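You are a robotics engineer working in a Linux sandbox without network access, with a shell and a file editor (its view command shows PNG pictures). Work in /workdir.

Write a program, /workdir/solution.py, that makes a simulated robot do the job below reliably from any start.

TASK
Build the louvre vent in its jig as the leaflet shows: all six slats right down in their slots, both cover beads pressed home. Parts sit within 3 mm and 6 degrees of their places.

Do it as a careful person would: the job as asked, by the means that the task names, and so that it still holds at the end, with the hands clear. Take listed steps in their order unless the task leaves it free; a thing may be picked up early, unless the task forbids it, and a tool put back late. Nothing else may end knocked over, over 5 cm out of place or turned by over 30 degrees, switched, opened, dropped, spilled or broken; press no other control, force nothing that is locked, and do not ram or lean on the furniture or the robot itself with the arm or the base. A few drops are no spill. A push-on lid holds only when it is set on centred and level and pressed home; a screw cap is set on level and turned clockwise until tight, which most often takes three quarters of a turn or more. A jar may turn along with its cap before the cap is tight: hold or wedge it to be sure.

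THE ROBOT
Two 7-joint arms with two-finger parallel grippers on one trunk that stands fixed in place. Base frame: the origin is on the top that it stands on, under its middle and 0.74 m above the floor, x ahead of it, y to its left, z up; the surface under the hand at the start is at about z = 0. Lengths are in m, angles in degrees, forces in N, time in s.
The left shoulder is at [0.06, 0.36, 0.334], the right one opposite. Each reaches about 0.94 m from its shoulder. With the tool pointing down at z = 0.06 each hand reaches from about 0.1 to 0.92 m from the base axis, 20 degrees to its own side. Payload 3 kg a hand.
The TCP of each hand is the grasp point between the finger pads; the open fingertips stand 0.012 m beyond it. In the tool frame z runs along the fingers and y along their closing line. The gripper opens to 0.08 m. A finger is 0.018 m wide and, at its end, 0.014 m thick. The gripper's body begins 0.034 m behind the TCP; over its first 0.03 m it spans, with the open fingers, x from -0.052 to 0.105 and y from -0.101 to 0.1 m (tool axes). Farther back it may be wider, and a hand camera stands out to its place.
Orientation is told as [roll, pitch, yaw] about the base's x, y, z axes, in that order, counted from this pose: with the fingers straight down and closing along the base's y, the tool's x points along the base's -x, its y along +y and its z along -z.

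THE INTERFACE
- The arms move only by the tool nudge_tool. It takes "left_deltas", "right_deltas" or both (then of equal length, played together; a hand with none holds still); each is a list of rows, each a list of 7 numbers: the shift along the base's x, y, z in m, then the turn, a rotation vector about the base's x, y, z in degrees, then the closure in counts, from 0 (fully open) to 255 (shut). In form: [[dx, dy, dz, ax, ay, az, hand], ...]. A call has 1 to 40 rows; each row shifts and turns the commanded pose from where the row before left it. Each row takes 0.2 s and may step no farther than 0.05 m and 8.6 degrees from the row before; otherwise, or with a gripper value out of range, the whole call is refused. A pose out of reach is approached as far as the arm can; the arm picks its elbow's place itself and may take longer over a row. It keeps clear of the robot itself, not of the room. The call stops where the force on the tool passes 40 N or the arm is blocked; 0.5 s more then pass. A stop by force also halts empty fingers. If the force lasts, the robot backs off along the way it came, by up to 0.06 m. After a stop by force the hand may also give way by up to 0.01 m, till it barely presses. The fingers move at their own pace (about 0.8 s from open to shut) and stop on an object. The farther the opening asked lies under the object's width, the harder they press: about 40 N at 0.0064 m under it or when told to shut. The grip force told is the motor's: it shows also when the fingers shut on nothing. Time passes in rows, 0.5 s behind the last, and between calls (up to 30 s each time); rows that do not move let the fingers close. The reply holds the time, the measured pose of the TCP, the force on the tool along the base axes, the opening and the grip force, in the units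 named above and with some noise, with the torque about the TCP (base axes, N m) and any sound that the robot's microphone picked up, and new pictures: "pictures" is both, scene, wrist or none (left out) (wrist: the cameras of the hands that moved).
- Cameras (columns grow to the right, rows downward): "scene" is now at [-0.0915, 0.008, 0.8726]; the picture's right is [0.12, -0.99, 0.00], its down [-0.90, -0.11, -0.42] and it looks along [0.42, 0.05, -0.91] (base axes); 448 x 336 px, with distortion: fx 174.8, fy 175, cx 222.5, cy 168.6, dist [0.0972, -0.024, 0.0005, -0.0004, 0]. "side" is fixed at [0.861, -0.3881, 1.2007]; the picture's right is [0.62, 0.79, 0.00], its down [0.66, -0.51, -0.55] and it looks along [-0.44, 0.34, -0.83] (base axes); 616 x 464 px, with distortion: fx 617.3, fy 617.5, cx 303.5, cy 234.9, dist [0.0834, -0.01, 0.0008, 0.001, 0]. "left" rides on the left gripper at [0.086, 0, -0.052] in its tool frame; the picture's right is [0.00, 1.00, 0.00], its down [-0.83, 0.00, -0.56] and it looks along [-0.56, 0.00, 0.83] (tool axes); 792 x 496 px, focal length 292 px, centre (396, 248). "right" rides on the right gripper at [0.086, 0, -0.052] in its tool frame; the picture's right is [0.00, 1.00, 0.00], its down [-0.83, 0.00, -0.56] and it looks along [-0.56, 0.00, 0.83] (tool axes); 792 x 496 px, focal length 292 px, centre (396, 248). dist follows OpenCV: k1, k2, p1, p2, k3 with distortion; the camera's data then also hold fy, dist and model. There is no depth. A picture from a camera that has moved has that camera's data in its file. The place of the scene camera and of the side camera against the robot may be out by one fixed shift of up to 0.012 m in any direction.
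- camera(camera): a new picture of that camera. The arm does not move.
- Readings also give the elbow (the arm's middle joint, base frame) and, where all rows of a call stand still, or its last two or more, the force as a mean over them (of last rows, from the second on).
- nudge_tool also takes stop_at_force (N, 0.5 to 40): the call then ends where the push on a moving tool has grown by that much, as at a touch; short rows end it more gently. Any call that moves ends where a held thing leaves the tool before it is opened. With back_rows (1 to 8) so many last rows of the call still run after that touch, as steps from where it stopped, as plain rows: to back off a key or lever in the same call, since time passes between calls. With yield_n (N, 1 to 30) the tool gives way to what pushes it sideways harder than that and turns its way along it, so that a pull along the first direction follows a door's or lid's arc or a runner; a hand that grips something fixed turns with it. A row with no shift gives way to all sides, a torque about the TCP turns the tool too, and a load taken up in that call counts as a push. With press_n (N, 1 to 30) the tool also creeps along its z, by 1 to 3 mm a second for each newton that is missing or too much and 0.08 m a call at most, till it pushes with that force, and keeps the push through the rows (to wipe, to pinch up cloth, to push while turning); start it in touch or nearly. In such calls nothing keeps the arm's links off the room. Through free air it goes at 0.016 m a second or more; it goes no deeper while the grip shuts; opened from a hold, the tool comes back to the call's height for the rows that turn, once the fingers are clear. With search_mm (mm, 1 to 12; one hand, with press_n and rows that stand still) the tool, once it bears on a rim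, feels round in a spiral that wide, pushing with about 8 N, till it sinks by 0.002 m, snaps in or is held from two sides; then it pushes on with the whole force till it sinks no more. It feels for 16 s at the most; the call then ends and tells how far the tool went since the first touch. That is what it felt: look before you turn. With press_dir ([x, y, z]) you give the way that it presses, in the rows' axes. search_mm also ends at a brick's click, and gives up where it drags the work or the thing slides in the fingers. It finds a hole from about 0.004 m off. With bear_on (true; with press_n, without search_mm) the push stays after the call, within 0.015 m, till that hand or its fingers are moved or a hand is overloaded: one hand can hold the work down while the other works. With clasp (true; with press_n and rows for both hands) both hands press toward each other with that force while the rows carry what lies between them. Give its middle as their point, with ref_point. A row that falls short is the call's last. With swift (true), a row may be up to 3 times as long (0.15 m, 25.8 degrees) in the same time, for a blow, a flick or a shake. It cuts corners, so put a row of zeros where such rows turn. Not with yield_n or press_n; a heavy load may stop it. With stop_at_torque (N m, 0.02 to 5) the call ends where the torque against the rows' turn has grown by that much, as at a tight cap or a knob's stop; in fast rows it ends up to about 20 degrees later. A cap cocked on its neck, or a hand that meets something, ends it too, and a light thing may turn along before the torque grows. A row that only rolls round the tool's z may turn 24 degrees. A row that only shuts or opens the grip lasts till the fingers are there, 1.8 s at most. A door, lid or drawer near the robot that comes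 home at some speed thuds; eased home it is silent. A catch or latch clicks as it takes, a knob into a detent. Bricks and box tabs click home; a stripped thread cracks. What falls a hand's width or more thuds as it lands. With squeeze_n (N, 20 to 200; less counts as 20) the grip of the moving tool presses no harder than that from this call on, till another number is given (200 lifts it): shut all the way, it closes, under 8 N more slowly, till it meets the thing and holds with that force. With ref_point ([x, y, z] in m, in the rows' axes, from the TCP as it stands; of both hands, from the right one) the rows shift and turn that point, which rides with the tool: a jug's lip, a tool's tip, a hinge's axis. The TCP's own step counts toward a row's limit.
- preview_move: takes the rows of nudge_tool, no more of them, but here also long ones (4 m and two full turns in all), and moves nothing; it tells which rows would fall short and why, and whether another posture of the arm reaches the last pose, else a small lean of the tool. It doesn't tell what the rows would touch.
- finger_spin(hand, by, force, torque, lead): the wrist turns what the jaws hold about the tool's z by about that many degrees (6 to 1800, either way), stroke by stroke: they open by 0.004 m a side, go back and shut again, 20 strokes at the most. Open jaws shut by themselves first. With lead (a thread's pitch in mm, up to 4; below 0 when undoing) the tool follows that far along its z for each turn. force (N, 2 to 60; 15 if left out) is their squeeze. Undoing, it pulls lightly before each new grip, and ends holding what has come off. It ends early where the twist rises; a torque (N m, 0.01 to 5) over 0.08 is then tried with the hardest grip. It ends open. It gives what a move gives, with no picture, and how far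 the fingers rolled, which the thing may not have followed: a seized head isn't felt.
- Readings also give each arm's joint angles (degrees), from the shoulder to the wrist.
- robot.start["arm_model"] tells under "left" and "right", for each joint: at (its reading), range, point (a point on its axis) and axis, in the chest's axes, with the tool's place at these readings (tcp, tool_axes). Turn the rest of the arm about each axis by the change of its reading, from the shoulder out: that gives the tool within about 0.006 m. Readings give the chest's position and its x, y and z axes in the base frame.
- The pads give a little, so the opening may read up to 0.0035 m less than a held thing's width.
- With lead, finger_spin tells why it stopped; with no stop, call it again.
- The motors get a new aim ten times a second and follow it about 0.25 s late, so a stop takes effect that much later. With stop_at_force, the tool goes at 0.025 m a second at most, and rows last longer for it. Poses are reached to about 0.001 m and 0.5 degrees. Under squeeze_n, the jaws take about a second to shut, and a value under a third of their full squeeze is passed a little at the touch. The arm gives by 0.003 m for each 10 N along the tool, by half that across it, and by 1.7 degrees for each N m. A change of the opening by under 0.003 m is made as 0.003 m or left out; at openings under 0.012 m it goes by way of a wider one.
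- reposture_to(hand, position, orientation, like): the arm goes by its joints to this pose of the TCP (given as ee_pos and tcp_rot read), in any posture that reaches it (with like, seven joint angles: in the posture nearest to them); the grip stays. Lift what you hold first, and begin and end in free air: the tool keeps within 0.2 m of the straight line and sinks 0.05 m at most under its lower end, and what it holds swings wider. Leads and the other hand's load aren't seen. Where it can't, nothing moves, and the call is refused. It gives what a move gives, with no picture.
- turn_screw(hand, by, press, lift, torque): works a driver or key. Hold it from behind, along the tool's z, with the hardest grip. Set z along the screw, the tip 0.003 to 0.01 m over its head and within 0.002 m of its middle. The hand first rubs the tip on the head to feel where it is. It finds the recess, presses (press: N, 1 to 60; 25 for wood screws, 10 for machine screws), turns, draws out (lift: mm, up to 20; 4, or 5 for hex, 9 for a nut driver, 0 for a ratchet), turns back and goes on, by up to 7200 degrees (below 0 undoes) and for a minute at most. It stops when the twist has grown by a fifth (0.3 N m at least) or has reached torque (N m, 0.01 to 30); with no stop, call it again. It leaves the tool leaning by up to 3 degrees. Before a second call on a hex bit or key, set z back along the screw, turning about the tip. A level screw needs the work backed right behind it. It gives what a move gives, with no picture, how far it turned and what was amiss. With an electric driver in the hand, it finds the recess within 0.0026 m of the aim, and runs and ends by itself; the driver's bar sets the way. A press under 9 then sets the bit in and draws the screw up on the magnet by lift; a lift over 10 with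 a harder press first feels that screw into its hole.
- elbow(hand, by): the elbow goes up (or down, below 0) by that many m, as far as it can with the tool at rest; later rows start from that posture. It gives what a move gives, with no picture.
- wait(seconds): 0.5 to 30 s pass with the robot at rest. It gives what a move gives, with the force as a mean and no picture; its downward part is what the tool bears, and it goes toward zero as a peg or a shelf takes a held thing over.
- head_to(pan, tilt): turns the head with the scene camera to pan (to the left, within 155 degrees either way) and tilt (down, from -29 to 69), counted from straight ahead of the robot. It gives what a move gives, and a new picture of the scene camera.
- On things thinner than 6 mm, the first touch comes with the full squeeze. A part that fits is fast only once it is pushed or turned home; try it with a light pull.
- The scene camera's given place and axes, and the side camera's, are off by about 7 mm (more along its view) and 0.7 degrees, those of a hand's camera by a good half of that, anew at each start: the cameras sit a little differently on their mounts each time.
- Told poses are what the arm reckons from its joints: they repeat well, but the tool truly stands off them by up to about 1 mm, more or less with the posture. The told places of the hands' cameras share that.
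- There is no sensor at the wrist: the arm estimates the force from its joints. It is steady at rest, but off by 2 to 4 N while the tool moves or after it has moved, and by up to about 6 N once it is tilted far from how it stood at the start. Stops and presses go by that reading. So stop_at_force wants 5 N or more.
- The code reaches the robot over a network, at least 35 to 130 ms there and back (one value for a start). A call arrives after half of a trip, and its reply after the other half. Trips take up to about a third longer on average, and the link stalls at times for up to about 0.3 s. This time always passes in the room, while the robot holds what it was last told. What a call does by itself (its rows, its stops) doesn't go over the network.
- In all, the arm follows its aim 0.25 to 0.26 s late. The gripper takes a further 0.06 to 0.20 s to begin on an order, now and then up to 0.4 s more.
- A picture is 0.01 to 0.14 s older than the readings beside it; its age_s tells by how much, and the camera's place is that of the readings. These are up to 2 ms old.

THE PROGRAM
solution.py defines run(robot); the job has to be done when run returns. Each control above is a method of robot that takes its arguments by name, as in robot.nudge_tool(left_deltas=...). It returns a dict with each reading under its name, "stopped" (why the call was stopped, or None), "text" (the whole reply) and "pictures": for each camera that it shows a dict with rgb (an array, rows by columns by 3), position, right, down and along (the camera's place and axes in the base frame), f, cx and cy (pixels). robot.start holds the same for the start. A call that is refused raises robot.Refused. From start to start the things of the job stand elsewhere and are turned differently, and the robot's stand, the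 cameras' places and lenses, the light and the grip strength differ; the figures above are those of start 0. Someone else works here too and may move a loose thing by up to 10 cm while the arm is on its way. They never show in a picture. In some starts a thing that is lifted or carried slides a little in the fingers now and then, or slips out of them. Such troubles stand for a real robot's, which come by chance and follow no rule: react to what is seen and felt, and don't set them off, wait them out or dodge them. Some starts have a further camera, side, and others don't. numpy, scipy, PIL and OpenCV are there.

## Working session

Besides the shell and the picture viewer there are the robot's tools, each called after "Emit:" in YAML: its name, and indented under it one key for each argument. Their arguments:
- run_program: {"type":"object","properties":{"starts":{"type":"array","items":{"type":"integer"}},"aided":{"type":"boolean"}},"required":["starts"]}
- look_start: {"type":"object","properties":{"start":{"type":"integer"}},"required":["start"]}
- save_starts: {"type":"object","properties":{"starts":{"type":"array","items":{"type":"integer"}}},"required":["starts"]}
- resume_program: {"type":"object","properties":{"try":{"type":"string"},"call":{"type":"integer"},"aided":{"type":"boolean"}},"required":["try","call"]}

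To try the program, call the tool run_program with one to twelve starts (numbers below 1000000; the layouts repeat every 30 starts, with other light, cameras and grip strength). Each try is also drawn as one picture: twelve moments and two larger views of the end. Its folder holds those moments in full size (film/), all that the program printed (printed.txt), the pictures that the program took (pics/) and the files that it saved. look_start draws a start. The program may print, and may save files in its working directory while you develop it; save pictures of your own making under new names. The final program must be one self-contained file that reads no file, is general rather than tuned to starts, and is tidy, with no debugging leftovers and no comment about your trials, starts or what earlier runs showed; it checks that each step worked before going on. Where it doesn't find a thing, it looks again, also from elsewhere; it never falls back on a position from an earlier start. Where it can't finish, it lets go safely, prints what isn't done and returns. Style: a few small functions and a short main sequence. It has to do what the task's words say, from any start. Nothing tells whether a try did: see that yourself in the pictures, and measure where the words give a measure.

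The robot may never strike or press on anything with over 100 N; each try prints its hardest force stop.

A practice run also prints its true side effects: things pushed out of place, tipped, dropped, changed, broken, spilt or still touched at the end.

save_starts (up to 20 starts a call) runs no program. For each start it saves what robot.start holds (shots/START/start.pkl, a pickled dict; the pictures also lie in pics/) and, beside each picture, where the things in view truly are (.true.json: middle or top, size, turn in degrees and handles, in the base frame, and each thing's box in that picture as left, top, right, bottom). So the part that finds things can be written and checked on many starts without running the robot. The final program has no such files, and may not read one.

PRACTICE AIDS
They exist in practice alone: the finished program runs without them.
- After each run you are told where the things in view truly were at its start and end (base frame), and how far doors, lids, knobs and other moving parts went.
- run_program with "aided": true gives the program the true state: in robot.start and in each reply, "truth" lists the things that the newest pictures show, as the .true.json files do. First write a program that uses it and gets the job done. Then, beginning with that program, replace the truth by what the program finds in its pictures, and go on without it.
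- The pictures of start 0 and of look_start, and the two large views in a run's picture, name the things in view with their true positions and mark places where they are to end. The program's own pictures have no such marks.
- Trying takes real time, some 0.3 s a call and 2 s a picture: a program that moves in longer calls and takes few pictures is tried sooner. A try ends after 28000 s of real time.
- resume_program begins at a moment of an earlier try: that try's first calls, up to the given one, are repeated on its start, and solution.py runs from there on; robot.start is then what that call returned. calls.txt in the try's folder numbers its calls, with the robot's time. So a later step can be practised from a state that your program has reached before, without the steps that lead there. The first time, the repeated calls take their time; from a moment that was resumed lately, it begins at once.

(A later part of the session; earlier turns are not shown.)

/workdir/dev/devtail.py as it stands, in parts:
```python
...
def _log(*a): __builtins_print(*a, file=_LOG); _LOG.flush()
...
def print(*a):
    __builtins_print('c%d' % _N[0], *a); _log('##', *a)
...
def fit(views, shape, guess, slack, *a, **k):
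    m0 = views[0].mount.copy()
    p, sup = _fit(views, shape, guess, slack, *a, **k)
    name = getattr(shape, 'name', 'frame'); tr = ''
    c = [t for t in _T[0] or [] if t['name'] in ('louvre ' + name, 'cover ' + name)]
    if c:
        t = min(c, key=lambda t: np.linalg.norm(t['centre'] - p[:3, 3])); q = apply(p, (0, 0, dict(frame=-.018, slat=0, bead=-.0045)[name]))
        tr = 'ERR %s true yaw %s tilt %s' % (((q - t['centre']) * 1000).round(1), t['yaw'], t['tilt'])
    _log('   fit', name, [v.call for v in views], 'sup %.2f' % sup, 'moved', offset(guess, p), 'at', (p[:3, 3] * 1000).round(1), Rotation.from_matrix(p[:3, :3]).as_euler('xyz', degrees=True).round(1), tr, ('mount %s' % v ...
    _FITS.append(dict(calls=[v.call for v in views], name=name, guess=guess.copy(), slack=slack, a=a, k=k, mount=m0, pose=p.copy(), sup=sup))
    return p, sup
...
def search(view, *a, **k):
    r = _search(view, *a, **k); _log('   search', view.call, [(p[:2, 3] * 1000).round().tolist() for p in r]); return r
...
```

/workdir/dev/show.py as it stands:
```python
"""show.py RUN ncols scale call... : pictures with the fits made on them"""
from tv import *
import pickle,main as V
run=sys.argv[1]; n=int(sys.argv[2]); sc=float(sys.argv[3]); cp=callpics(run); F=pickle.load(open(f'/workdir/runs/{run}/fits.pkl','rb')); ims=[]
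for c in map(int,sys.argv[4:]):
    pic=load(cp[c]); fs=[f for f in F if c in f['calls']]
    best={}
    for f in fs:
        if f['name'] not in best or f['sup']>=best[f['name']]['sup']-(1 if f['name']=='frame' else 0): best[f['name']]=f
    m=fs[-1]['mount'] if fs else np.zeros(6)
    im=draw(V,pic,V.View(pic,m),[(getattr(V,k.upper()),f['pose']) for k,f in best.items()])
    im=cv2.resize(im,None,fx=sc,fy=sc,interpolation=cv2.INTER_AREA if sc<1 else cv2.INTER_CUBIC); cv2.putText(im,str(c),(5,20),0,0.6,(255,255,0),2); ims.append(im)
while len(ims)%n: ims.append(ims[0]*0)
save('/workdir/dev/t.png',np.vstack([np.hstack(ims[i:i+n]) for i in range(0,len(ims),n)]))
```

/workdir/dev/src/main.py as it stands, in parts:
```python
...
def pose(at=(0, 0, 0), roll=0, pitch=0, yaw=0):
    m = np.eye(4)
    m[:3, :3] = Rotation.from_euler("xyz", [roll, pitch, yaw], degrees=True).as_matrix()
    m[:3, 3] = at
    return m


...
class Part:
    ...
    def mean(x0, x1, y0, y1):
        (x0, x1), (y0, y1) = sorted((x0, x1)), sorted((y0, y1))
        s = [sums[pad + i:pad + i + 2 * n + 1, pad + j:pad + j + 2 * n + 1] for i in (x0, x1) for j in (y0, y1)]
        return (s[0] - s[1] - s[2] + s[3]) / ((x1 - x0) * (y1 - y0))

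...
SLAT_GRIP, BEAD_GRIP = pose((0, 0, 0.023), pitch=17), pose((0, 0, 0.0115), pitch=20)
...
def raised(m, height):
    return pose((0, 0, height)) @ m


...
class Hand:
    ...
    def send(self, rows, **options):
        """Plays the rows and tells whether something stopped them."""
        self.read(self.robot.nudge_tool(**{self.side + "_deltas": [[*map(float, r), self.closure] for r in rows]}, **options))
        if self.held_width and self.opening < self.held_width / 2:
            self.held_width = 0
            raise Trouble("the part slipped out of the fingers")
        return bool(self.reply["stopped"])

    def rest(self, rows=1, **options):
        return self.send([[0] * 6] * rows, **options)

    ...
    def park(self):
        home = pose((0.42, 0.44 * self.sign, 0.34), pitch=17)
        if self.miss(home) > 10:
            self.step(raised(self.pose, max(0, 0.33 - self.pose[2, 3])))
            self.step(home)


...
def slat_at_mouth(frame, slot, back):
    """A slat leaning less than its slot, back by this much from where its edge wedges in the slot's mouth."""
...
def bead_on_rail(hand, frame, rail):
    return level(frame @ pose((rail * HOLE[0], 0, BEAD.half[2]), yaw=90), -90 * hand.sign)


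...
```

View /workdir/dev/t.png

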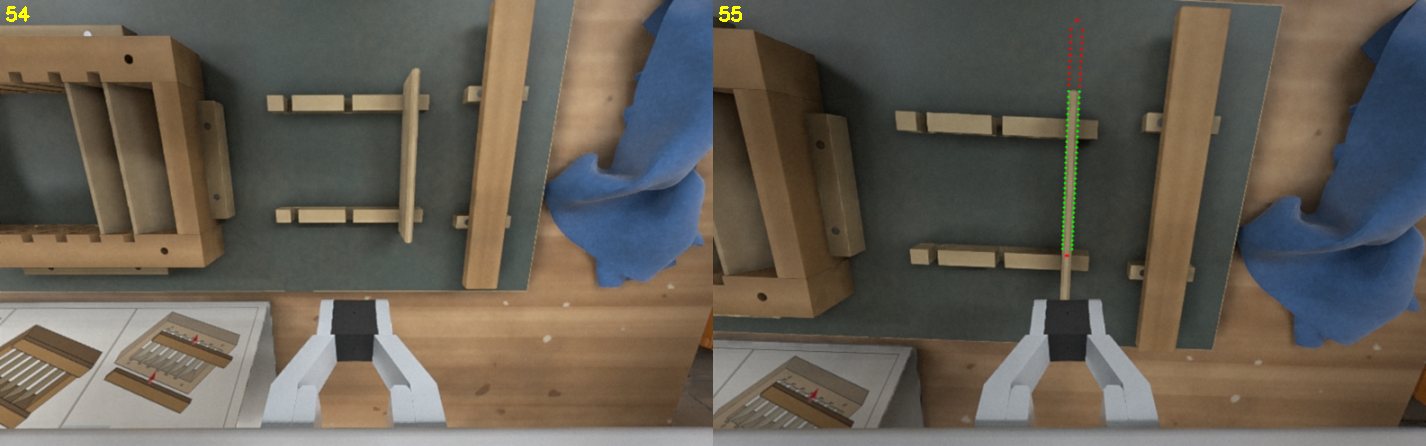

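```bash
cd /workdir/dev; sed -n 1,60p lib.py; python3 - <<'EOF'
import re,glob,numpy as np
np.set_printoptions(suppress=True,precision=2,linewidth=200)
P=[]
for f in sorted(glob.glob('/workdir/runs/010_start*/log.txt')):
    prev=None;pp=None
    for l in open(f):
        m=re.match(r'([lr]) (\w*) t \S+ \[(.*?)\] err \[(.*?)\] \[(.*?)\]',l)
        if not m: continue
        tgt=np.array(m.group(3).split(),float)*1000; e=np.r_[np.array(m.group(4).split(),float),np.array(m.group(5).split(),float)]
        ok='stopped' not in l and m.group(2) not in('in','press','grip') and np.abs(e).max()<2.5 and np.any(e!=0)
        if ok and prev is not None and prev[0]==m.group(1): P.append(np.r_[prev[1],e,np.linalg.norm(tgt-prev[2])])
        prev=(m.group(1),e,tgt) if ok else None
P=np.array(P)
for name,sel in (('same target',P[:,12]<0.5),('short',(P[:,12]>0.5)&(P[:,12]<45)),('long',P[:,12]>45)):
    Q=P[sel]; print(name,len(Q),'std',Q[:,6:12].std(0),'corr',np.array([np.corrcoef(Q[:,i],Q[:,6+i])[0,1] for i in range(6)]))
EOF
```

```text
import numpy as np, pickle, json
from scipy.spatial.transform import Rotation as Rot
R0=np.diag([-1.,1.,-1.])
np.set_printoptions(suppress=True,linewidth=200)
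def rpy(r=0,p=0,y=0): return Rot.from_euler('xyz',[r,p,y],degrees=True)
class Arm:
    def __init__(s,robot,side):
        s.robot=robot; s.side=side; s.last=robot.start; s.grip=0; s.read(robot.start)
    def read(s,o):
        s.last=o; s.p=np.array(o[s.side+'_ee_pos'],float); s.r=rpy(*o[s.side+'_tcp_rot'])
    def rows(s,p,r,step=0.04,turn=8.0,grip=None):
        if grip is not None: s.grip=grip
        d=np.array(p,float)-s.p; w=(r*s.r.inv()).as_rotvec(degrees=True)
        n=int(max(1,np.ceil(np.linalg.norm(d)/step),np.ceil(np.linalg.norm(w)/turn)))
        return [[*map(float,d/n),*map(float,w/n),s.grip]]*n
    def go(s,p,r=None,step=0.04,turn=8.0,grip=None,hold=0,tag='',**kw):
        r=s.r if r is None else r
        rows=s.rows(p,r,step,turn,grip)+[[0,0,0,0,0,0,s.grip]]*hold
        o=s.robot.nudge_tool(**{s.side+'_deltas':rows},**kw); s.read(o)
        e=(s.p-p)*1000
        print(s.side[0],tag,'t',o['time_s'],np.round(p,4),'err',e.round(1),(s.r*r.inv()).as_rotvec(degrees=True).round(1),'F',o[s.side+'_ft_force'],'op',o[s.side+'_opening'],o[s.side+'_grip_force'],np.round(o[s.side+'_joint angles']).astype(int),o['stopped'] or '', o.get('sound') or '', 'SHORT' if np.linalg.norm(e)>4 and not o['stopped'] else '')
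        return o
    def fine(s,p,r=None,**kw):
        r=s.r if r is None else r
        s.go(p,r,step=0.02)
        return s.go(p,r,hold=1,**kw)
    def cam_at(s,c,r,**kw):
        p=np.array(c)-r.apply(R0@np.array([0.086,0,-0.052]))
        return s.go(p,r,hold=2,pictures='wrist',**kw)
def tr(o,name='louvre slat',near=None,arm=None):
    for t in o.get('truth',[]):
        if t['name']==name and (near is None or np.linalg.norm(np.array(t['centre'][:2])-near[:2])<0.03): 
            print('   TRUE',t['centre'],t['yaw'],t['tilt'],t['foot_top_z'],'' if arm is None else ('in hand',(arm.r.inv().apply(t['centre']-arm.p)*1000).round(1)))
same target 181 std [0.37 0.38 0.37 0.18 0.18 0.19] corr [-0.4  -0.2  -0.28 -0.09 -0.22 -0.17]
short 287 std [0.4  0.43 0.41 0.13 0.13 0.15] corr [-0.26 -0.46 -0.45 -0.2  -0.32 -0.44]
long 424 std [0.51 0.5  0.47 0.19 0.17 0.19] corr [-0.4  -0.35 -0.4  -0.25 -0.17 -0.27]
```

```bash
cd /workdir/dev; cat > exp3.py <<'EOF'

def _exp(robot):
    left, right = Hand(robot, "left"), Hand(robot, "right")
    right.park(); left.park()
    frame = pose((0.33, 0.05, 0.12))
    h = left
    def go(t, **k):
        shift = t[:3, 3] - go.aim[:3, 3]; turn = Rotation.from_matrix(t[:3, :3] @ go.aim[:3, :3].T).as_rotvec(degrees=True)
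        n = int(max(np.linalg.norm(shift) / k.pop('pace', 0.02), np.linalg.norm(turn) / 8) + 1)
        h.send([np.r_[shift, turn] / n] * n + [[0] * 6] * k.pop('rest', 0), **k); go.aim = t
        return np.r_[(h.pose[:3, 3] - t[:3, 3]) * 1000, Rotation.from_matrix(h.pose[:3, :3] @ t[:3, :3].T).as_rotvec(degrees=True)]
    go.aim = h.pose
    for kind in ('slat', 'bead'):
        at = (lambda b: slat_at_mouth(frame, 1, b) @ SLAT_GRIP) if kind == 'slat' else (lambda b: raised(bead_on_rail(h, frame, 1), b) @ BEAD_GRIP)
        for rep in range(3):
            _log('E', kind, 'far', go(pose((0.014, 0, 0.012)) @ at(0.024)))
            _log('E', kind, 'top', go(at(0.024)))
            for b in (20, 16, 12, 8, 4, 0):
                _log('E', kind, b, go(at(b / 1000), pace=0.001, **({'stop_at_force': 8} if rep == 2 else {})))
            _log('E', kind, 'rest', go(at(0), rest=2))
        for d in (0.3, 0.3, 0.3, -0.3, -0.3, -0.3, -0.3, 0.3):
            _log('E', kind, 'dx', d, go(pose((d / 1000, 0, 0)) @ go.aim))
_run = _exp
EOF
cat src/main.py devtail.py exp3.py > ../solution.py
```

```text
(no output)
```

Emit:
run_program:
  starts: [101]
  aided: true

```text
start 101: the program ran to its end; ended at 95 s after 74 calls; force stops 0; side effects: none; picture: runs/016_start101/film.png
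truly, at the start (base frame, m): louvre slat middle [0.36, 0.265, 0.043], turned -90.0 degrees; louvre slat middle [0.36, 0.315, 0.043], turned -90.0 degrees; louvre slat middle [0.36, 0.365, 0.043], turned -90.0 degrees; louvre slat middle [0.36, -0.125, 0.043], turned -90.0 degrees; louvre slat middle [0.36, -0.175, 0.043], turned -90.0 degrees; louvre slat middle [0.36, -0.225, 0.043], turned -90.0 degrees; cover bead middle [0.36, -0.3, 0.033], turned 0.0 degrees; cover bead middle [0.36, 0.44, 0.033], turned 0.0 degrees; louvre vent leaflet middle [0.636, 0.035, 0.133], turned -94.0 degrees; louvre frame middle [0.36, 0.07, 0.038], turned -90.0 degrees; louvre vent kit board middle [0.36, 0.07, 0.018], turned -90.0 degrees
truly, at the end (base frame, m): louvre slat middle [0.36, 0.265, 0.043], turned -90.0 degrees; louvre slat middle [0.36, 0.315, 0.043], turned -90.0 degrees; louvre slat middle [0.36, 0.365, 0.043], turned -90.0 degrees; louvre slat middle [0.36, -0.125, 0.043], turned -90.0 degrees; louvre slat middle [0.36, -0.175, 0.043], turned -90.0 degrees; louvre slat middle [0.36, -0.225, 0.043], turned -90.0 degrees; cover bead middle [0.36, -0.3, 0.033], turned 0.0 degrees; cover bead middle [0.36, 0.44, 0.033], turned 0.0 degrees; louvre frame middle [0.36, 0.07, 0.038], turned -90.0 degrees; louvre vent kit board middle [0.36, 0.07, 0.018], turned -90.0 degrees; louvre vent leaflet middle [0.636, 0.035, 0.133], turned -94.0 degrees
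```

```bash
cd /workdir; grep -h "^E" $(ls -d runs/*_start101 | tail -1)/log.txt
```

```text
E slat far [ 0.9   0.36 -0.7   0.15  0.01  0.11]
E slat top [ 1.6   0.96 -0.4   0.07 -0.1   0.14]
E slat 20 [ 1.2   0.53  0.03 -0.04 -0.02  0.16]
E slat 16 [ 1.8   0.3  -0.44 -0.04 -0.02  0.16]
E slat 12 [ 2.    0.57 -0.11 -0.04 -0.02  0.16]
E slat 8 [ 1.7   0.15 -0.39 -0.04 -0.02  0.16]
E slat 4 [ 1.7   0.72 -0.86 -0.04 -0.02  0.16]
E slat 0 [ 1.4   1.49 -0.83 -0.04 -0.02  0.16]
E slat rest [ 1.3   1.39 -0.83 -0.04 -0.02  0.16]
E slat far [ 1.1   1.06 -0.2  -0.04 -0.02  0.16]
E slat top [ 1.2   1.16 -1.    0.06 -0.    0.04]
E slat 20 [ 1.3   0.83 -0.27 -0.04 -0.02  0.16]
E slat 16 [ 2.1   0.8  -0.54 -0.04 -0.02  0.16]
E slat 12 [ 2.1   1.67 -1.01 -0.04 -0.02  0.16]
E slat 8 [ 1.6   1.15 -0.89 -0.04 -0.02  0.16]
E slat 4 [ 1.5   1.72 -1.26 -0.04 -0.02  0.16]
E slat 0 [ 2.2   1.59 -1.03 -0.04 -0.02  0.16]
E slat rest [ 2.1   1.49 -1.03 -0.04 -0.02  0.16]
E slat far [ 1.7   1.06 -0.9  -0.04 -0.02  0.16]
E slat top [ 1.    1.56 -1.3   0.07 -0.1   0.04]
E slat 20 [ 1.9   0.93 -1.47 -0.04 -0.02  0.16]
E slat 16 [ 1.9   1.4  -1.14 -0.04 -0.02  0.16]
E slat 12 [ 1.5   1.37 -1.01 -0.04 -0.02  0.16]
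E slat 8 [ 1.6   1.45 -1.09 -0.04 -0.02  0.16]
E slat 4 [ 1.3   2.02 -1.76 -0.04 -0.02  0.16]
E slat 0 [ 1.7   1.29 -1.23 -0.04 -0.02  0.16]
E slat rest [ 1.7   1.29 -1.23 -0.04 -0.02  0.16]
E slat dx 0.3 [ 2.    2.19 -1.23 -0.04 -0.02  0.16]
E slat dx 0.3 [ 1.6   2.09 -1.23 -0.04 -0.02  0.16]
E slat dx 0.3 [ 1.3   2.09 -1.23 -0.04 -0.02  0.16]
E slat dx -0.3 [ 1.6   2.09 -1.23 -0.04 -0.02  0.16]
E slat dx -0.3 [ 1.9   2.09 -1.23 -0.04 -0.02  0.16]
E slat dx -0.3 [ 2.2   2.09 -1.23 -0.04 -0.02  0.16]
E slat dx -0.3 [ 1.4   2.49 -1.13 -0.04 -0.02  0.16]
E slat dx 0.3 [ 1.2   2.49 -1.13 -0.04 -0.02  0.16]
E bead far [ 1.3  2.3 -1.6 -0.1 -0.   0.1]
E bead top [ 0.8   2.   -1.5  -0.1  -0.19  0.13]
E bead 20 [ 0.9   2.6  -1.8  -0.1  -0.09  0.17]
E bead 16 [ 0.9   2.5  -1.4  -0.1  -0.09  0.17]
E bead 12 [ 1.    2.3  -2.4  -0.1  -0.09  0.17]
E bead 8 [ 1.    2.4  -1.3  -0.1  -0.09  0.17]
E bead 4 [ 1.2   2.5  -2.   -0.1  -0.09  0.17]
E bead 0 [ 1.2   2.7  -1.5  -0.1  -0.09  0.17]
E bead rest [ 1.3   2.7  -1.4  -0.1  -0.09  0.17]
E bead far [ 1.3  2.8 -1.8 -0.1 -0.   0.2]
E bead top [ 1.4   2.7  -2.1  -0.1  -0.09  0.17]
E bead 20 [ 1.3   2.3  -1.8  -0.1  -0.09  0.17]
E bead 16 [ 1.5   2.4  -1.9  -0.1  -0.09  0.17]
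E bead 12 [ 1.5   2.5  -1.6  -0.1  -0.09  0.17]
E bead 8 [ 1.5   2.6  -2.4  -0.1  -0.09  0.17]
E bead 4 [ 1.3   1.7  -1.8  -0.1  -0.09  0.17]
E bead 0 [ 1.3   2.2  -1.7  -0.1  -0.09  0.17]
E bead rest [ 1.4   2.2  -1.7  -0.1  -0.09  0.17]
E bead far [ 0.7   2.   -1.8  -0.1  -0.09  0.17]
E bead top [ 1.4   2.6  -2.4  -0.1  -0.09  0.17]
E bead 20 [ 1.6   2.7  -1.7  -0.1  -0.09  0.17]
E bead 16 [ 1.5   2.1  -1.6  -0.1  -0.09  0.17]
E bead 12 [ 1.3   2.   -1.6  -0.1  -0.09  0.17]
E bead 8 [ 1.3   2.4  -1.9  -0.1  -0.09  0.17]
E bead 4 [ 1.7   2.4  -1.9  -0.1  -0.09  0.17]
E bead 0 [ 1.6   2.5  -1.9  -0.1  -0.09  0.17]
E bead rest [ 1.7   2.5  -1.7  -0.1  -0.09  0.17]
E bead dx 0.3 [ 1.4   2.5  -1.8  -0.1  -0.09  0.17]
E bead dx 0.3 [ 1.1   2.5  -1.8  -0.1  -0.09  0.17]
E bead dx 0.3 [ 1.1   2.4  -1.9  -0.1  -0.09  0.17]
E bead dx -0.3 [ 1.5   2.4  -1.8  -0.1  -0.09  0.17]
E bead dx -0.3 [ 1.    2.7  -1.4  -0.1  -0.09  0.17]
E bead dx -0.3 [ 1.3   2.7  -1.5  -0.1  -0.09  0.17]
E bead dx -0.3 [ 1.6   2.7  -1.5  -0.1  -0.09  0.17]
E bead dx 0.3 [ 1.3   2.7  -1.5  -0.1  -0.09  0.17]
```

```bash
cd /workdir; cut -c1-150 runs/016_start101/log.txt | grep -v "^E" | sed -n 5,42p | awk '{print}' | sed -E 's/ F \[.*op/ op/' | cut -c1-130; python3 - <<'EOF'
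import re,numpy as np
P=np.array([np.array(re.search(r'\[(.*?)\]',l).group(1).split(),float) for l in open('/workdir/runs/016_start101/log.txt') if l[0].isdigit()])[4:]
for name,Q in (('slat',P[:35]),('bead',P[35:])):
    Q=Q[np.r_[True,np.abs(np.diff(Q,axis=0)).max(1)>0.25]]
    k=np.arange(-2.2,2.21,0.02); best=[]
    K=np.stack(np.meshgrid(k[110:],k,k,indexing='ij'),-1).reshape(-1,3); K=K[np.linalg.norm(K,axis=1)>0.7]
    s=np.concatenate([np.abs(np.exp(2j*np.pi*(K[i:i+200000]@(Q-Q.mean(0)).T)).mean(1)) for i in range(0,len(K),200000)])
    o=np.argsort(-s)[:6]; print(name,len(Q),[(K[i].round(2).tolist(),round(s[i],2)) for i in o])
EOF
```

```text
5 l nudge t10 n22 g0  [344.9  43.5 179.5] [32.3, 14.5, 9.1] op80.1 [ 21  14  30 124 -11  78  63] 
6 l nudge t11 n1 g0  [331.6  44.1 167.8] [32.2, 14.4, 9.1] op80.1 [ 21  14  31 127 -11  76  64] 
7 l nudge t12 n4 g0  [331.2  46.5 165.4] [32.1, 14.5, 9.1] op80.1 [ 21  14  30 127 -11  76  64] 
8 l nudge t14 n4 g0  [331.8  49.1 162.1] [32.1, 14.5, 9.1] op80.1 [ 21  14  30 128 -11  75  64] 
9 l nudge t15 n5 g0  [332.   52.2 159.6] [32.1, 14.5, 9.1] op80.1 [ 21  14  30 128 -11  75  64] 
10 l nudge t17 n4 g0  [331.7  54.6 156.5] [32.1, 14.5, 9.1] op80.1 [ 21  14  30 129 -12  74  64] 
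11 l nudge t18 n5 g0  [331.7  58.  153.2] [32.1, 14.5, 9.1] op80.1 [ 21  14  30 129 -12  74  64] 
12 l nudge t20 n5 g0  [331.4  61.6 150.4] [32.1, 14.5, 9.1] op80.1 [ 21  14  30 130 -12  73  64] 
13 l nudge t21 n3 g0  [331.3  61.5 150.4] [32.1, 14.5, 9.1] op80.1 [ 21  14  30 130 -12  73  64] 
14 l nudge t22 n2 g0  [345.1  44.2 180. ] [32.1, 14.5, 9.1] op80.1 [ 21  14  30 125 -11  78  63] 
15 l nudge t23 n1 g0  [331.2  44.3 167.2] [32.2, 14.5, 9.0] op80.1 [ 22  14  30 127 -11  76  64] 
16 l nudge t24 n4 g0  [331.3  46.8 165.1] [32.1, 14.5, 9.1] op80.1 [ 21  14  30 127 -11  76  64] 
17 l nudge t25 n4 g0  [332.1  49.6 162. ] [32.1, 14.5, 9.1] op80.1 [ 21  14  30 128 -11  75  64] 
18 l nudge t27 n5 g0  [332.1  53.3 158.7] [32.1, 14.5, 9.1] op80.1 [ 21  14  30 128 -11  75  64] 
19 l nudge t28 n4 g0  [331.6  55.6 156. ] [32.1, 14.5, 9.1] op80.1 [ 21  14  30 129 -12  74  64] 
20 l nudge t30 n5 g0  [331.5  59.  152.8] [32.1, 14.5, 9.1] op80.1 [ 21  14  30 129 -12  74  64] 
21 l nudge t31 n5 g0  [332.2  61.7 150.2] [32.1, 14.5, 9.1] op80.1 [ 21  14  30 130 -12  73  64] 
22 l nudge t32 n3 g0  [332.1  61.6 150.2] [32.1, 14.5, 9.1] op80.1 [ 21  14  30 130 -12  73  64] 
23 l nudge t33 n2 g0  [345.7  44.2 179.3] [32.1, 14.5, 9.1] op80.1 [ 21  14  30 124 -11  78  63] 
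24 l nudge t34 n1 g0  [331.   44.7 166.9] [32.2, 14.4, 9.0] op80.1 [ 22  14  30 127 -11  76  64] 
25 l nudge t36 n4 g0 stop_ [331.9  46.9 163.9] [32.1, 14.5, 9.1] op80.1 [ 22  14  30 127 -11  76  64] 
26 l nudge t37 n4 g0 stop_ [331.9  50.2 161.4] [32.1, 14.5, 9.1] op80.1 [ 22  14  30 128 -11  75  64] 
27 l nudge t38 n5 g0 stop_ [331.5  53.  158.7] [32.1, 14.5, 9.1] op80.1 [ 21  14  30 128 -11  75  64] 
28 l nudge t40 n4 g0 stop_ [331.6  55.9 155.8] [32.1, 14.5, 9.1] op80.1 [ 21  14  30 129 -11  74  64] 
29 l nudge t41 n5 g0 stop_ [331.3  59.3 152.3] [32.1, 14.5, 9.1] op80.1 [ 21  14  29 130 -12  73  64] 
30 l nudge t43 n5 g0 stop_ [331.7  61.4 150. ] [32.1, 14.5, 9.1] op80.1 [ 21  14  29 130 -12  73  64] 
31 l nudge t44 n3 g0  [331.7  61.4 150. ] [32.1, 14.5, 9.1] op80.1 [ 21  14  29 130 -12  73  64] 
32 l nudge t45 n1 g0  [332.3  62.3 150. ] [32.1, 14.5, 9.1] op80.1 [ 21  14  29 130 -12  73  64] 
33 l nudge t46 n1 g0  [332.2  62.2 150. ] [32.1, 14.5, 9.1] op80.1 [ 21  14  29 130 -12  73  64] 
34 l nudge t46 n1 g0  [332.2  62.2 150. ] [32.1, 14.5, 9.1] op80.1 [ 21  14  29 130 -12  73  64] 
35 l nudge t47 n1 g0  [332.2  62.2 150. ] [32.1, 14.5, 9.1] op80.1 [ 21  14  29 130 -12  73  64] 
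36 l nudge t48 n1 g0  [332.2  62.2 150. ] [32.1, 14.5, 9.1] op80.1 [ 21  14  29 130 -12  73  64] 
37 l nudge t49 n1 g0  [332.2  62.2 150. ] [32.1, 14.5, 9.1] op80.1 [ 21  14  29 130 -12  73  64] 
38 l nudge t49 n1 g0  [331.1  62.6 150.1] [32.1, 14.5, 9.1] op80.1 [ 21  14  29 130 -12  73  64] 
39 l nudge t50 n1 g0  [331.2  62.6 150.1] [32.1, 14.5, 9.1] op80.1 [ 21  14  29 130 -12  73  64] 
40 l nudge t53 n12 g0  [419.3  52.3 171.4] [0.0, 19.9, -89.9] op80.1 [ 11  11  34 131 -24  57 -28] 
41 l nudge t54 n1 g0  [404.8  52.  159.5] [0.2, 19.9, -89.8] op80.1 [ 11  11  35 133 -24  55 -26] 
42 l nudge t56 n5 g0  [404.9  52.6 155.2] [0.1, 19.9, -89.8] op80.1 [ 11  11  35 133 -25  55 -26] 
slat 26 [([1.58, -0.2, 1.34], np.float64(0.66)), ([1.48, -0.16, 1.38], np.float64(0.66)), ([1.6, -0.22, 1.32], np.float64(0.66)), ([1.5, -0.18, 1.36], np.float64(0.66)), ([1.44, -0.2, 1.34], np.float64(0.66)), ([1.46, -0.22, 1.32], np.float64(0.66))]
bead 26 [([1.4, -0.7, 0.64], np.float64(0.62)), ([1.4, -0.68, 0.64], np.float64(0.62)), ([1.4, -0.72, 0.64], np.float64(0.62)), ([1.4, -0.66, 0.64], np.float64(0.62)), ([1.4, -0.74, 0.64], np.float64(0.62)), ([1.4, -0.64, 0.64], np.float64(0.62))]
```

```bash
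cd /workdir/dev; cat > exp3.py <<'EOF'

def _exp(robot):
    h = Hand(robot, "left"); h.park(); h.rest(2)
    for row in ([4e-5,0,0,0,0,0],[-4e-5,0,0,0,0,0],[6e-5,0,0,0,0,0],[-6e-5,0,0,0,0,0],[0,1.4e-4,0,0,0,0],[0,-1.6e-4,0,0,0,0],[0,0,0,0,0,.04],[0,0,0,0,0,-.06],[0,0,0,0,0,.14],[0,0,0,0,0,-.16],[0,0,0,0,0,.014],[0,0,0,0,0,.016]):
        a = h.pose; h.send([row] * 40); h.rest(2)
        print('asked', np.array(row) * 40 * ([1000] * 3 + [1] * 3), 'got', ((h.pose[:3, 3] - a[:3, 3]) * 1000), Rotation.from_matrix(h.pose[:3, :3] @ a[:3, :3].T).as_rotvec(degrees=True))
_run = _exp
EOF
cat src/main.py devtail.py exp3.py > ../solution.py
```

```text
(no output)
```

Emit:
run_program:
  starts: [101]
  aided: true

```text
start 101: the program ran to its end; ended at 118 s after 27 calls; force stops 0; side effects: none; picture: runs/017_start101/film.png
truly, at the start (base frame, m): louvre slat middle [0.36, 0.265, 0.043], turned -90.0 degrees; louvre slat middle [0.36, 0.315, 0.043], turned -90.0 degrees; louvre slat middle [0.36, 0.365, 0.043], turned -90.0 degrees; louvre slat middle [0.36, -0.125, 0.043], turned -90.0 degrees; louvre slat middle [0.36, -0.175, 0.043], turned -90.0 degrees; louvre slat middle [0.36, -0.225, 0.043], turned -90.0 degrees; cover bead middle [0.36, -0.3, 0.033], turned 0.0 degrees; cover bead middle [0.36, 0.44, 0.033], turned 0.0 degrees; louvre vent leaflet middle [0.636, 0.035, 0.133], turned -94.0 degrees; louvre frame middle [0.36, 0.07, 0.038], turned -90.0 degrees; louvre vent kit board middle [0.36, 0.07, 0.018], turned -90.0 degrees
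truly, at the end (base frame, m): louvre slat middle [0.36, 0.265, 0.043], turned -90.0 degrees; louvre slat middle [0.36, 0.315, 0.043], turned -90.0 degrees; louvre slat middle [0.36, 0.365, 0.043], turned -90.0 degrees; louvre slat middle [0.36, -0.125, 0.043], turned -90.0 degrees; louvre slat middle [0.36, -0.175, 0.043], turned -90.0 degrees; louvre slat middle [0.36, -0.225, 0.043], turned -90.0 degrees; cover bead middle [0.36, -0.3, 0.033], turned 0.0 degrees; cover bead middle [0.36, 0.44, 0.033], turned 0.0 degrees; louvre vent leaflet middle [0.636, 0.035, 0.133], turned -94.0 degrees; blue buffing cloth middle [0.351, 0.605, 0.018], its own corners [[0.242, 0.576, 0.001], [0.35, 0.602, 0.001], [0.471, 0.672, 0.001], [0.374, 0.541, 0.001]], 26% lying open
c5 asked [1.6 0.  0.  0.  0.  0. ] got [0. 0. 0.] [0. 0. 0.]
c7 asked [-1.6  0.   0.   0.   0.   0. ] got [0. 0. 0.] [0. 0. 0.]
c9 asked [2.4 0.  0.  0.  0.  0. ] got [ 3.9 -0.3 -0.2] [0. 0. 0.]
c11 asked [-2.4  0.   0.   0.   0.   0. ] got [-3.   0.8 -0.2] [0. 0. 0.]
c13 asked [0.  5.6 0.  0.  0.  0. ] got [-0.2  3.1  0.1] [0. 0. 0.]
c15 asked [ 0.  -6.4  0.   0.   0.   0. ] got [-0.8 -6.8  0.6] [0. 0. 0.]
c17 asked [0.  0.  0.  0.  0.  1.6] got [ 0.  -0.5 -0.2] [0.  0.  1.5]
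c19 asked [ 0.   0.   0.   0.   0.  -2.4] got [-0.1 -0.3 -0.2] [-0.  -0.  -2.4]
c21 asked [0.  0.  0.  0.  0.  5.6] got [ 0.6  0.7 -0.2] [-0.   0.   5.5]
c23 asked [ 0.   0.   0.   0.   0.  -6.4] got [-0.1 -0.7  0.4] [ 0.  -0.1 -6.1]
c25 asked [0.   0.   0.   0.   0.   0.56] got [0. 0. 0.] [0. 0. 0.]
c27 asked [0.   0.   0.   0.   0.   0.64] got [0.  0.1 0. ] [ 0.1  -0.    0.97]
```

```bash
cd /workdir; cut -c1-215 runs/014_start105/log.txt | awk '/^124 /,/^147 /' | sed -E 's/ op([0-9.]+) \[[^]]*\]/ op\1/; s/true yaw/yaw/' ; cd dev; python3 show.py 014_start105 3 0.66 126 127 128 133 137 138
```

```text
124 l nudge t230 n7 g95  [364.5 389.8  89.4] [0.1, 19.7, 0.0] F [-2.1, 0.5, -0.7] op50.7 
125 l nudge t233 n11 g95 stop_ [364.4 389.9  48. ] [0.0, 20.2, 0.1] F [-0.8, 0.7, 0.6] op50.7 
126 l nudge t234 n1 g95 stop_ [364.3 390.1  49.4] [0.0, 20.2, -0.5] F [-0.9, 0.3, 0.2] op50.7 
127 l nudge t235 n1 g95 stop_ [365.6 389.5  49.1] [0.1, 19.7, 0.1] F [-1.2, 0.2, -0.9] op50.7 
128 l nudge t236 n1 g255  [365.6 389.6  49. ] [0.1, 19.7, 0.1] F [-1.2, 0.2, -0.6] op29.2 
129 l nudge t238 n7 g255  [365.  389.2 114.5] [0.1, 19.6, 0.1] F [-1.3, 0.3, -0.5] op29.2 
130 l nudge t240 n7 g255  [310.3 140.  128.3] [-0.3, 20.3, -0.1] F [-0.4, -0.1, -0.3] op29.2 
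131 l nudge t244 n14 g255 pictu [383.7  20.3  95.7] [0.1, 20.0, -90.1] F [-2.6, 0.4, 0.6] op29.2 
   fit frame [131] sup 0.51 moved [0.45 0.8  0.21 0.   0.   0.05] at [310.3  21.1  57.1] [-0.  0. -0.] ERR [-0.7  0.1  1.1] yaw -90.0 tilt 0 
   fit bead [131] sup 0.88 moved [-0.   -0.75 -0.85  0.    0.28 -0.48] at [383.   20.3  83.3] [  0.1   0.3 -90.6] ERR [ -1.  -55.7  -1.2] yaw -90.0 tilt 0 
132 l nudge t245 n3 g255  [384.4  21.2  86.8] [0.1, 19.6, -89.6] F [-3.0, 0.8, 0.5] op29.2 
133 l nudge t246 n1 g255  [384.5  21.3  87. ] [0.1, 19.6, -89.6] F [-3.0, 0.9, 0.5] op29.2 
134 l nudge t246 n1 g255  [385.3  21.1  86.6] [-0.5, 20.0, -89.8] F [-2.4, 1.0, -0.6] op29.2 
135 l nudge t249 n10 g255 stop_ [386.   21.3  82.1] [0.1, 19.9, -89.6] F [-2.8, 1.5, 1.3] op29.2 stopped in row 7 (left hand): TOUCH
136 l nudge t266 n5 g255 press,press,searc [386.6  18.3  78. ] [0.3, 19.5, -90.1] F [0.2, 4.4, 8.9] op29.2  the left tool went since the first touch: [0.0009, -0.003, -0.0039]
137 l nudge t267 n2 g255 pictu [386.5  18.2  78. ] [0.4, 19.4, -90.0] F [0.0, 3.6, 8.3] op29.2 
   fit bead [137] sup 0.91 moved [-0.    0.32  1.3   0.   -2.02  0.14] at [386.1  18.1  66.9] [  0.4  -2.3 -90.5] ERR [ -0.8 -55.1   1.5] yaw -90.0 tilt 3 
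138 l nudge t268 n2 g255  [386.2  18.   88.4] [0.2, 19.6, -90.1] F [-3.0, 1.0, -0.9] op29.2 
139 l nudge t269 n3 g255 pictu [384.8  21.3  96.8] [-0.3, 19.9, -89.8] F [-2.0, 0.5, -0.5] op29.2 
   fit frame [139] sup 0.53 moved [ 0.44 -0.05 -0.07 -0.    0.   -0.03] at [310.7  21.   57.1] [-0.  0. -0.] ERR [-0.3  0.   1.1] yaw -90.0 tilt 0 
   fit bead [139] sup 0.90 moved [-0.    0.04  1.37  0.   -2.11  0.18] at [384.   21.3  85.8] [ -0.3  -1.9 -90. ] ERR [  0.  -54.9   1.3] yaw -90.0 tilt 3 
140 l nudge t270 n3 g255  [385.1  20.7  85. ] [0.4, 21.7, -89.5] F [-1.6, 1.1, 0.0] op29.2 
141 l nudge t271 n1 g255  [385.8  20.6  86.1] [-0.2, 21.6, -89.7] F [-3.2, 0.6, -0.3] op29.2 
142 l nudge t272 n1 g255  [385.6  20.5  85.8] [-0.2, 22.1, -89.7] F [-2.7, 0.1, 0.8] op29.2 
143 l nudge t274 n11 g255 stop_ [385.1  20.1  79.1] [0.3, 22.0, -89.5] F [-1.9, 2.0, 0.3] op29.2 stopped in row 9 (left hand): TOUCH
144 l nudge t291 n5 g255 press,press,searc [386.9  18.7  77.1] [0.6, 21.9, -89.9] F [-0.7, 1.2, 9.9] op29.2  the left tool went since the first touch: [0.0021, -0.0016, -0.002]
145 l nudge t292 n2 g255 pictu [386.9  18.7  77.1] [0.6, 21.9, -89.9] F [-0.7, 1.0, 9.4] op29.2 
   fit bead [145] sup 0.93 moved [-0.    0.42  0.63 -0.   -2.27  0.06] at [386.7  19.1  66.8] [  0.5  -2.2 -90.4] ERR [ -0.2 -55.1   1.3] yaw -90.0 tilt 4 
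146 l nudge t294 n2 g255  [385.8  19.7  86.3] [0.0, 21.8, -89.3] F [-2.3, 0.5, 0.6] op29.2 
147 l nudge t294 n1 g255  [387.5  19.1  89.8] [0.9, 21.8, -90.0] F [-3.1, 0.2, -0.6] op29.2 Traceback (most recent call last):
  File "/workdir/dev/show.py", line 6, in <module>
    pic=load(cp[c]); fs=[f for f in F if c in f['calls']]
             ~~^^^
KeyError: 126
```

```bash
cd /workdir; cut -c1-215 runs/014_start105/log.txt | awk '/^119 /,/^124 /' | sed -E 's/ F \[.*//; s/true yaw/yaw/' ; grep -E "search|fit bead \[[0-9]+," runs/014_start105/log.txt | tail -9 | cut -c1-200; cd dev; python3 show.py 014_start105 2 0.9 120 121 122 123
```

```text
119 r nudge t220 n10 g255  [ 419.8 -438.4  340.1] [-0.2, 17.6, -0.3]
120 l nudge t222 n6 g255 pictu [373.5 351.4 264.9] [0.0, 19.8, -0.2]
   search 120 [[367.0, 389.0], [309.0, 389.0]]
121 l nudge t224 n6 g255 pictu [420.2 495.  243.1] [0.1, 20.3, 5.7]
122 l nudge t226 n7 g255 pictu [439.9 296.6 244.4] [-0.2, 20.0, 6.0]
123 l nudge t228 n5 g255 pictu [430.8 395.9 243.9] [0.0, 20.0, 6.0]
   fit bead [121, 122, 123] sup 0.65 moved [-2.55  0.69 -1.08  1.74 -0.25 -6.04] at [364.8 389.8  37.4] [ 1.8 -0.2 -0.1] ERR [54.8 -0.  -0.1] yaw 0.0 tilt 0 
   fit bead [121, 122, 123] sup 0.47 moved [-3.31 -1.07  2.63  2.2   2.02 -5.44] at [364.1 389.6  36.7] [-31.7  -1.3   0.3] ERR [54.2 -2.7 -0.1] yaw 0.0 tilt 0 
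   fit bead [121, 122, 123] sup 0.46 moved [-3.29  2.69  2.35 -2.24 -1.48 -5.51] at [364.1 390.   37.4] [31.7  1.7  0.5] ERR [53.9  2.3  0.6] yaw 0.0 tilt 0 
124 l nudge t230 n7 g95  [364.5 389.8  89.4] [0.1, 19.7, 0.0]
   fit bead [121, 122, 123] sup 0.46 moved [-3.29  2.69  2.35 -2.24 -1.48 -5.51] at [364.1 390.   37.4] [31.7  1.7  0.5] ERR [53.9  2.3  0.6] true yaw 0.0 tilt 0 
   search 189 [[311.0, 391.0], [413.0, 487.0]]
   fit bead [190, 191, 192] sup 0.95 moved [-0.29 -1.69 -1.38 -0.33 -0.1   1.91] at [310.6 389.8  37. ] [-0.3 -0.1 -0.2] ERR [-0.4 -0.3 -0.5] true yaw 0.0 tilt 0 
   fit bead [190, 191, 192] sup 0.61 moved [-1.49 -3.36  2.27  0.66 -1.03  1.59] at [309.4 390.   37.6] [-33.3   0.   -0.2] ERR [-1.6 -2.5  0.9] true yaw 0.0 tilt 0 
   fit bead [190, 191, 192] sup 0.63 moved [ 0.83  0.47  3.94 -0.34  0.94  1.66] at [311.7 389.6  37.4] [33.7 -0.1 -0.2] ERR [0.7 2.1 0.6] true yaw 0.0 tilt 0 
   search 222 [[311.0, -349.0], [370.0, -349.0]]
   fit bead [223, 224, 225] sup 0.95 moved [ 0.38 -0.28 -1.2   0.96 -0.3  -0.09] at [ 311.5 -349.2   36.9] [ 1.  -0.3  0. ] ERR [ 1.6  0.8 -0.6] true yaw 0.0 tilt 0 
   fit bead [223, 224, 225] sup 0.71 moved [ 0.6  -1.94  1.51  5.24 -0.2  -0.18] at [ 311.8 -349.7   36. ] [-28.8  -0.3   0.1] ERR [ 1.8 -1.9 -1. ] true yaw 0.0 tilt 0 
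   fit bead [223, 224, 225] sup 0.73 moved [-1.23  2.02  4.24  2.21 -0.24  0.06] at [ 309.9 -349.7   38.3] [36.2 -0.2  0. ] ERR [-0.1  3.   1.6] true yaw 0.0 tilt 0 
```

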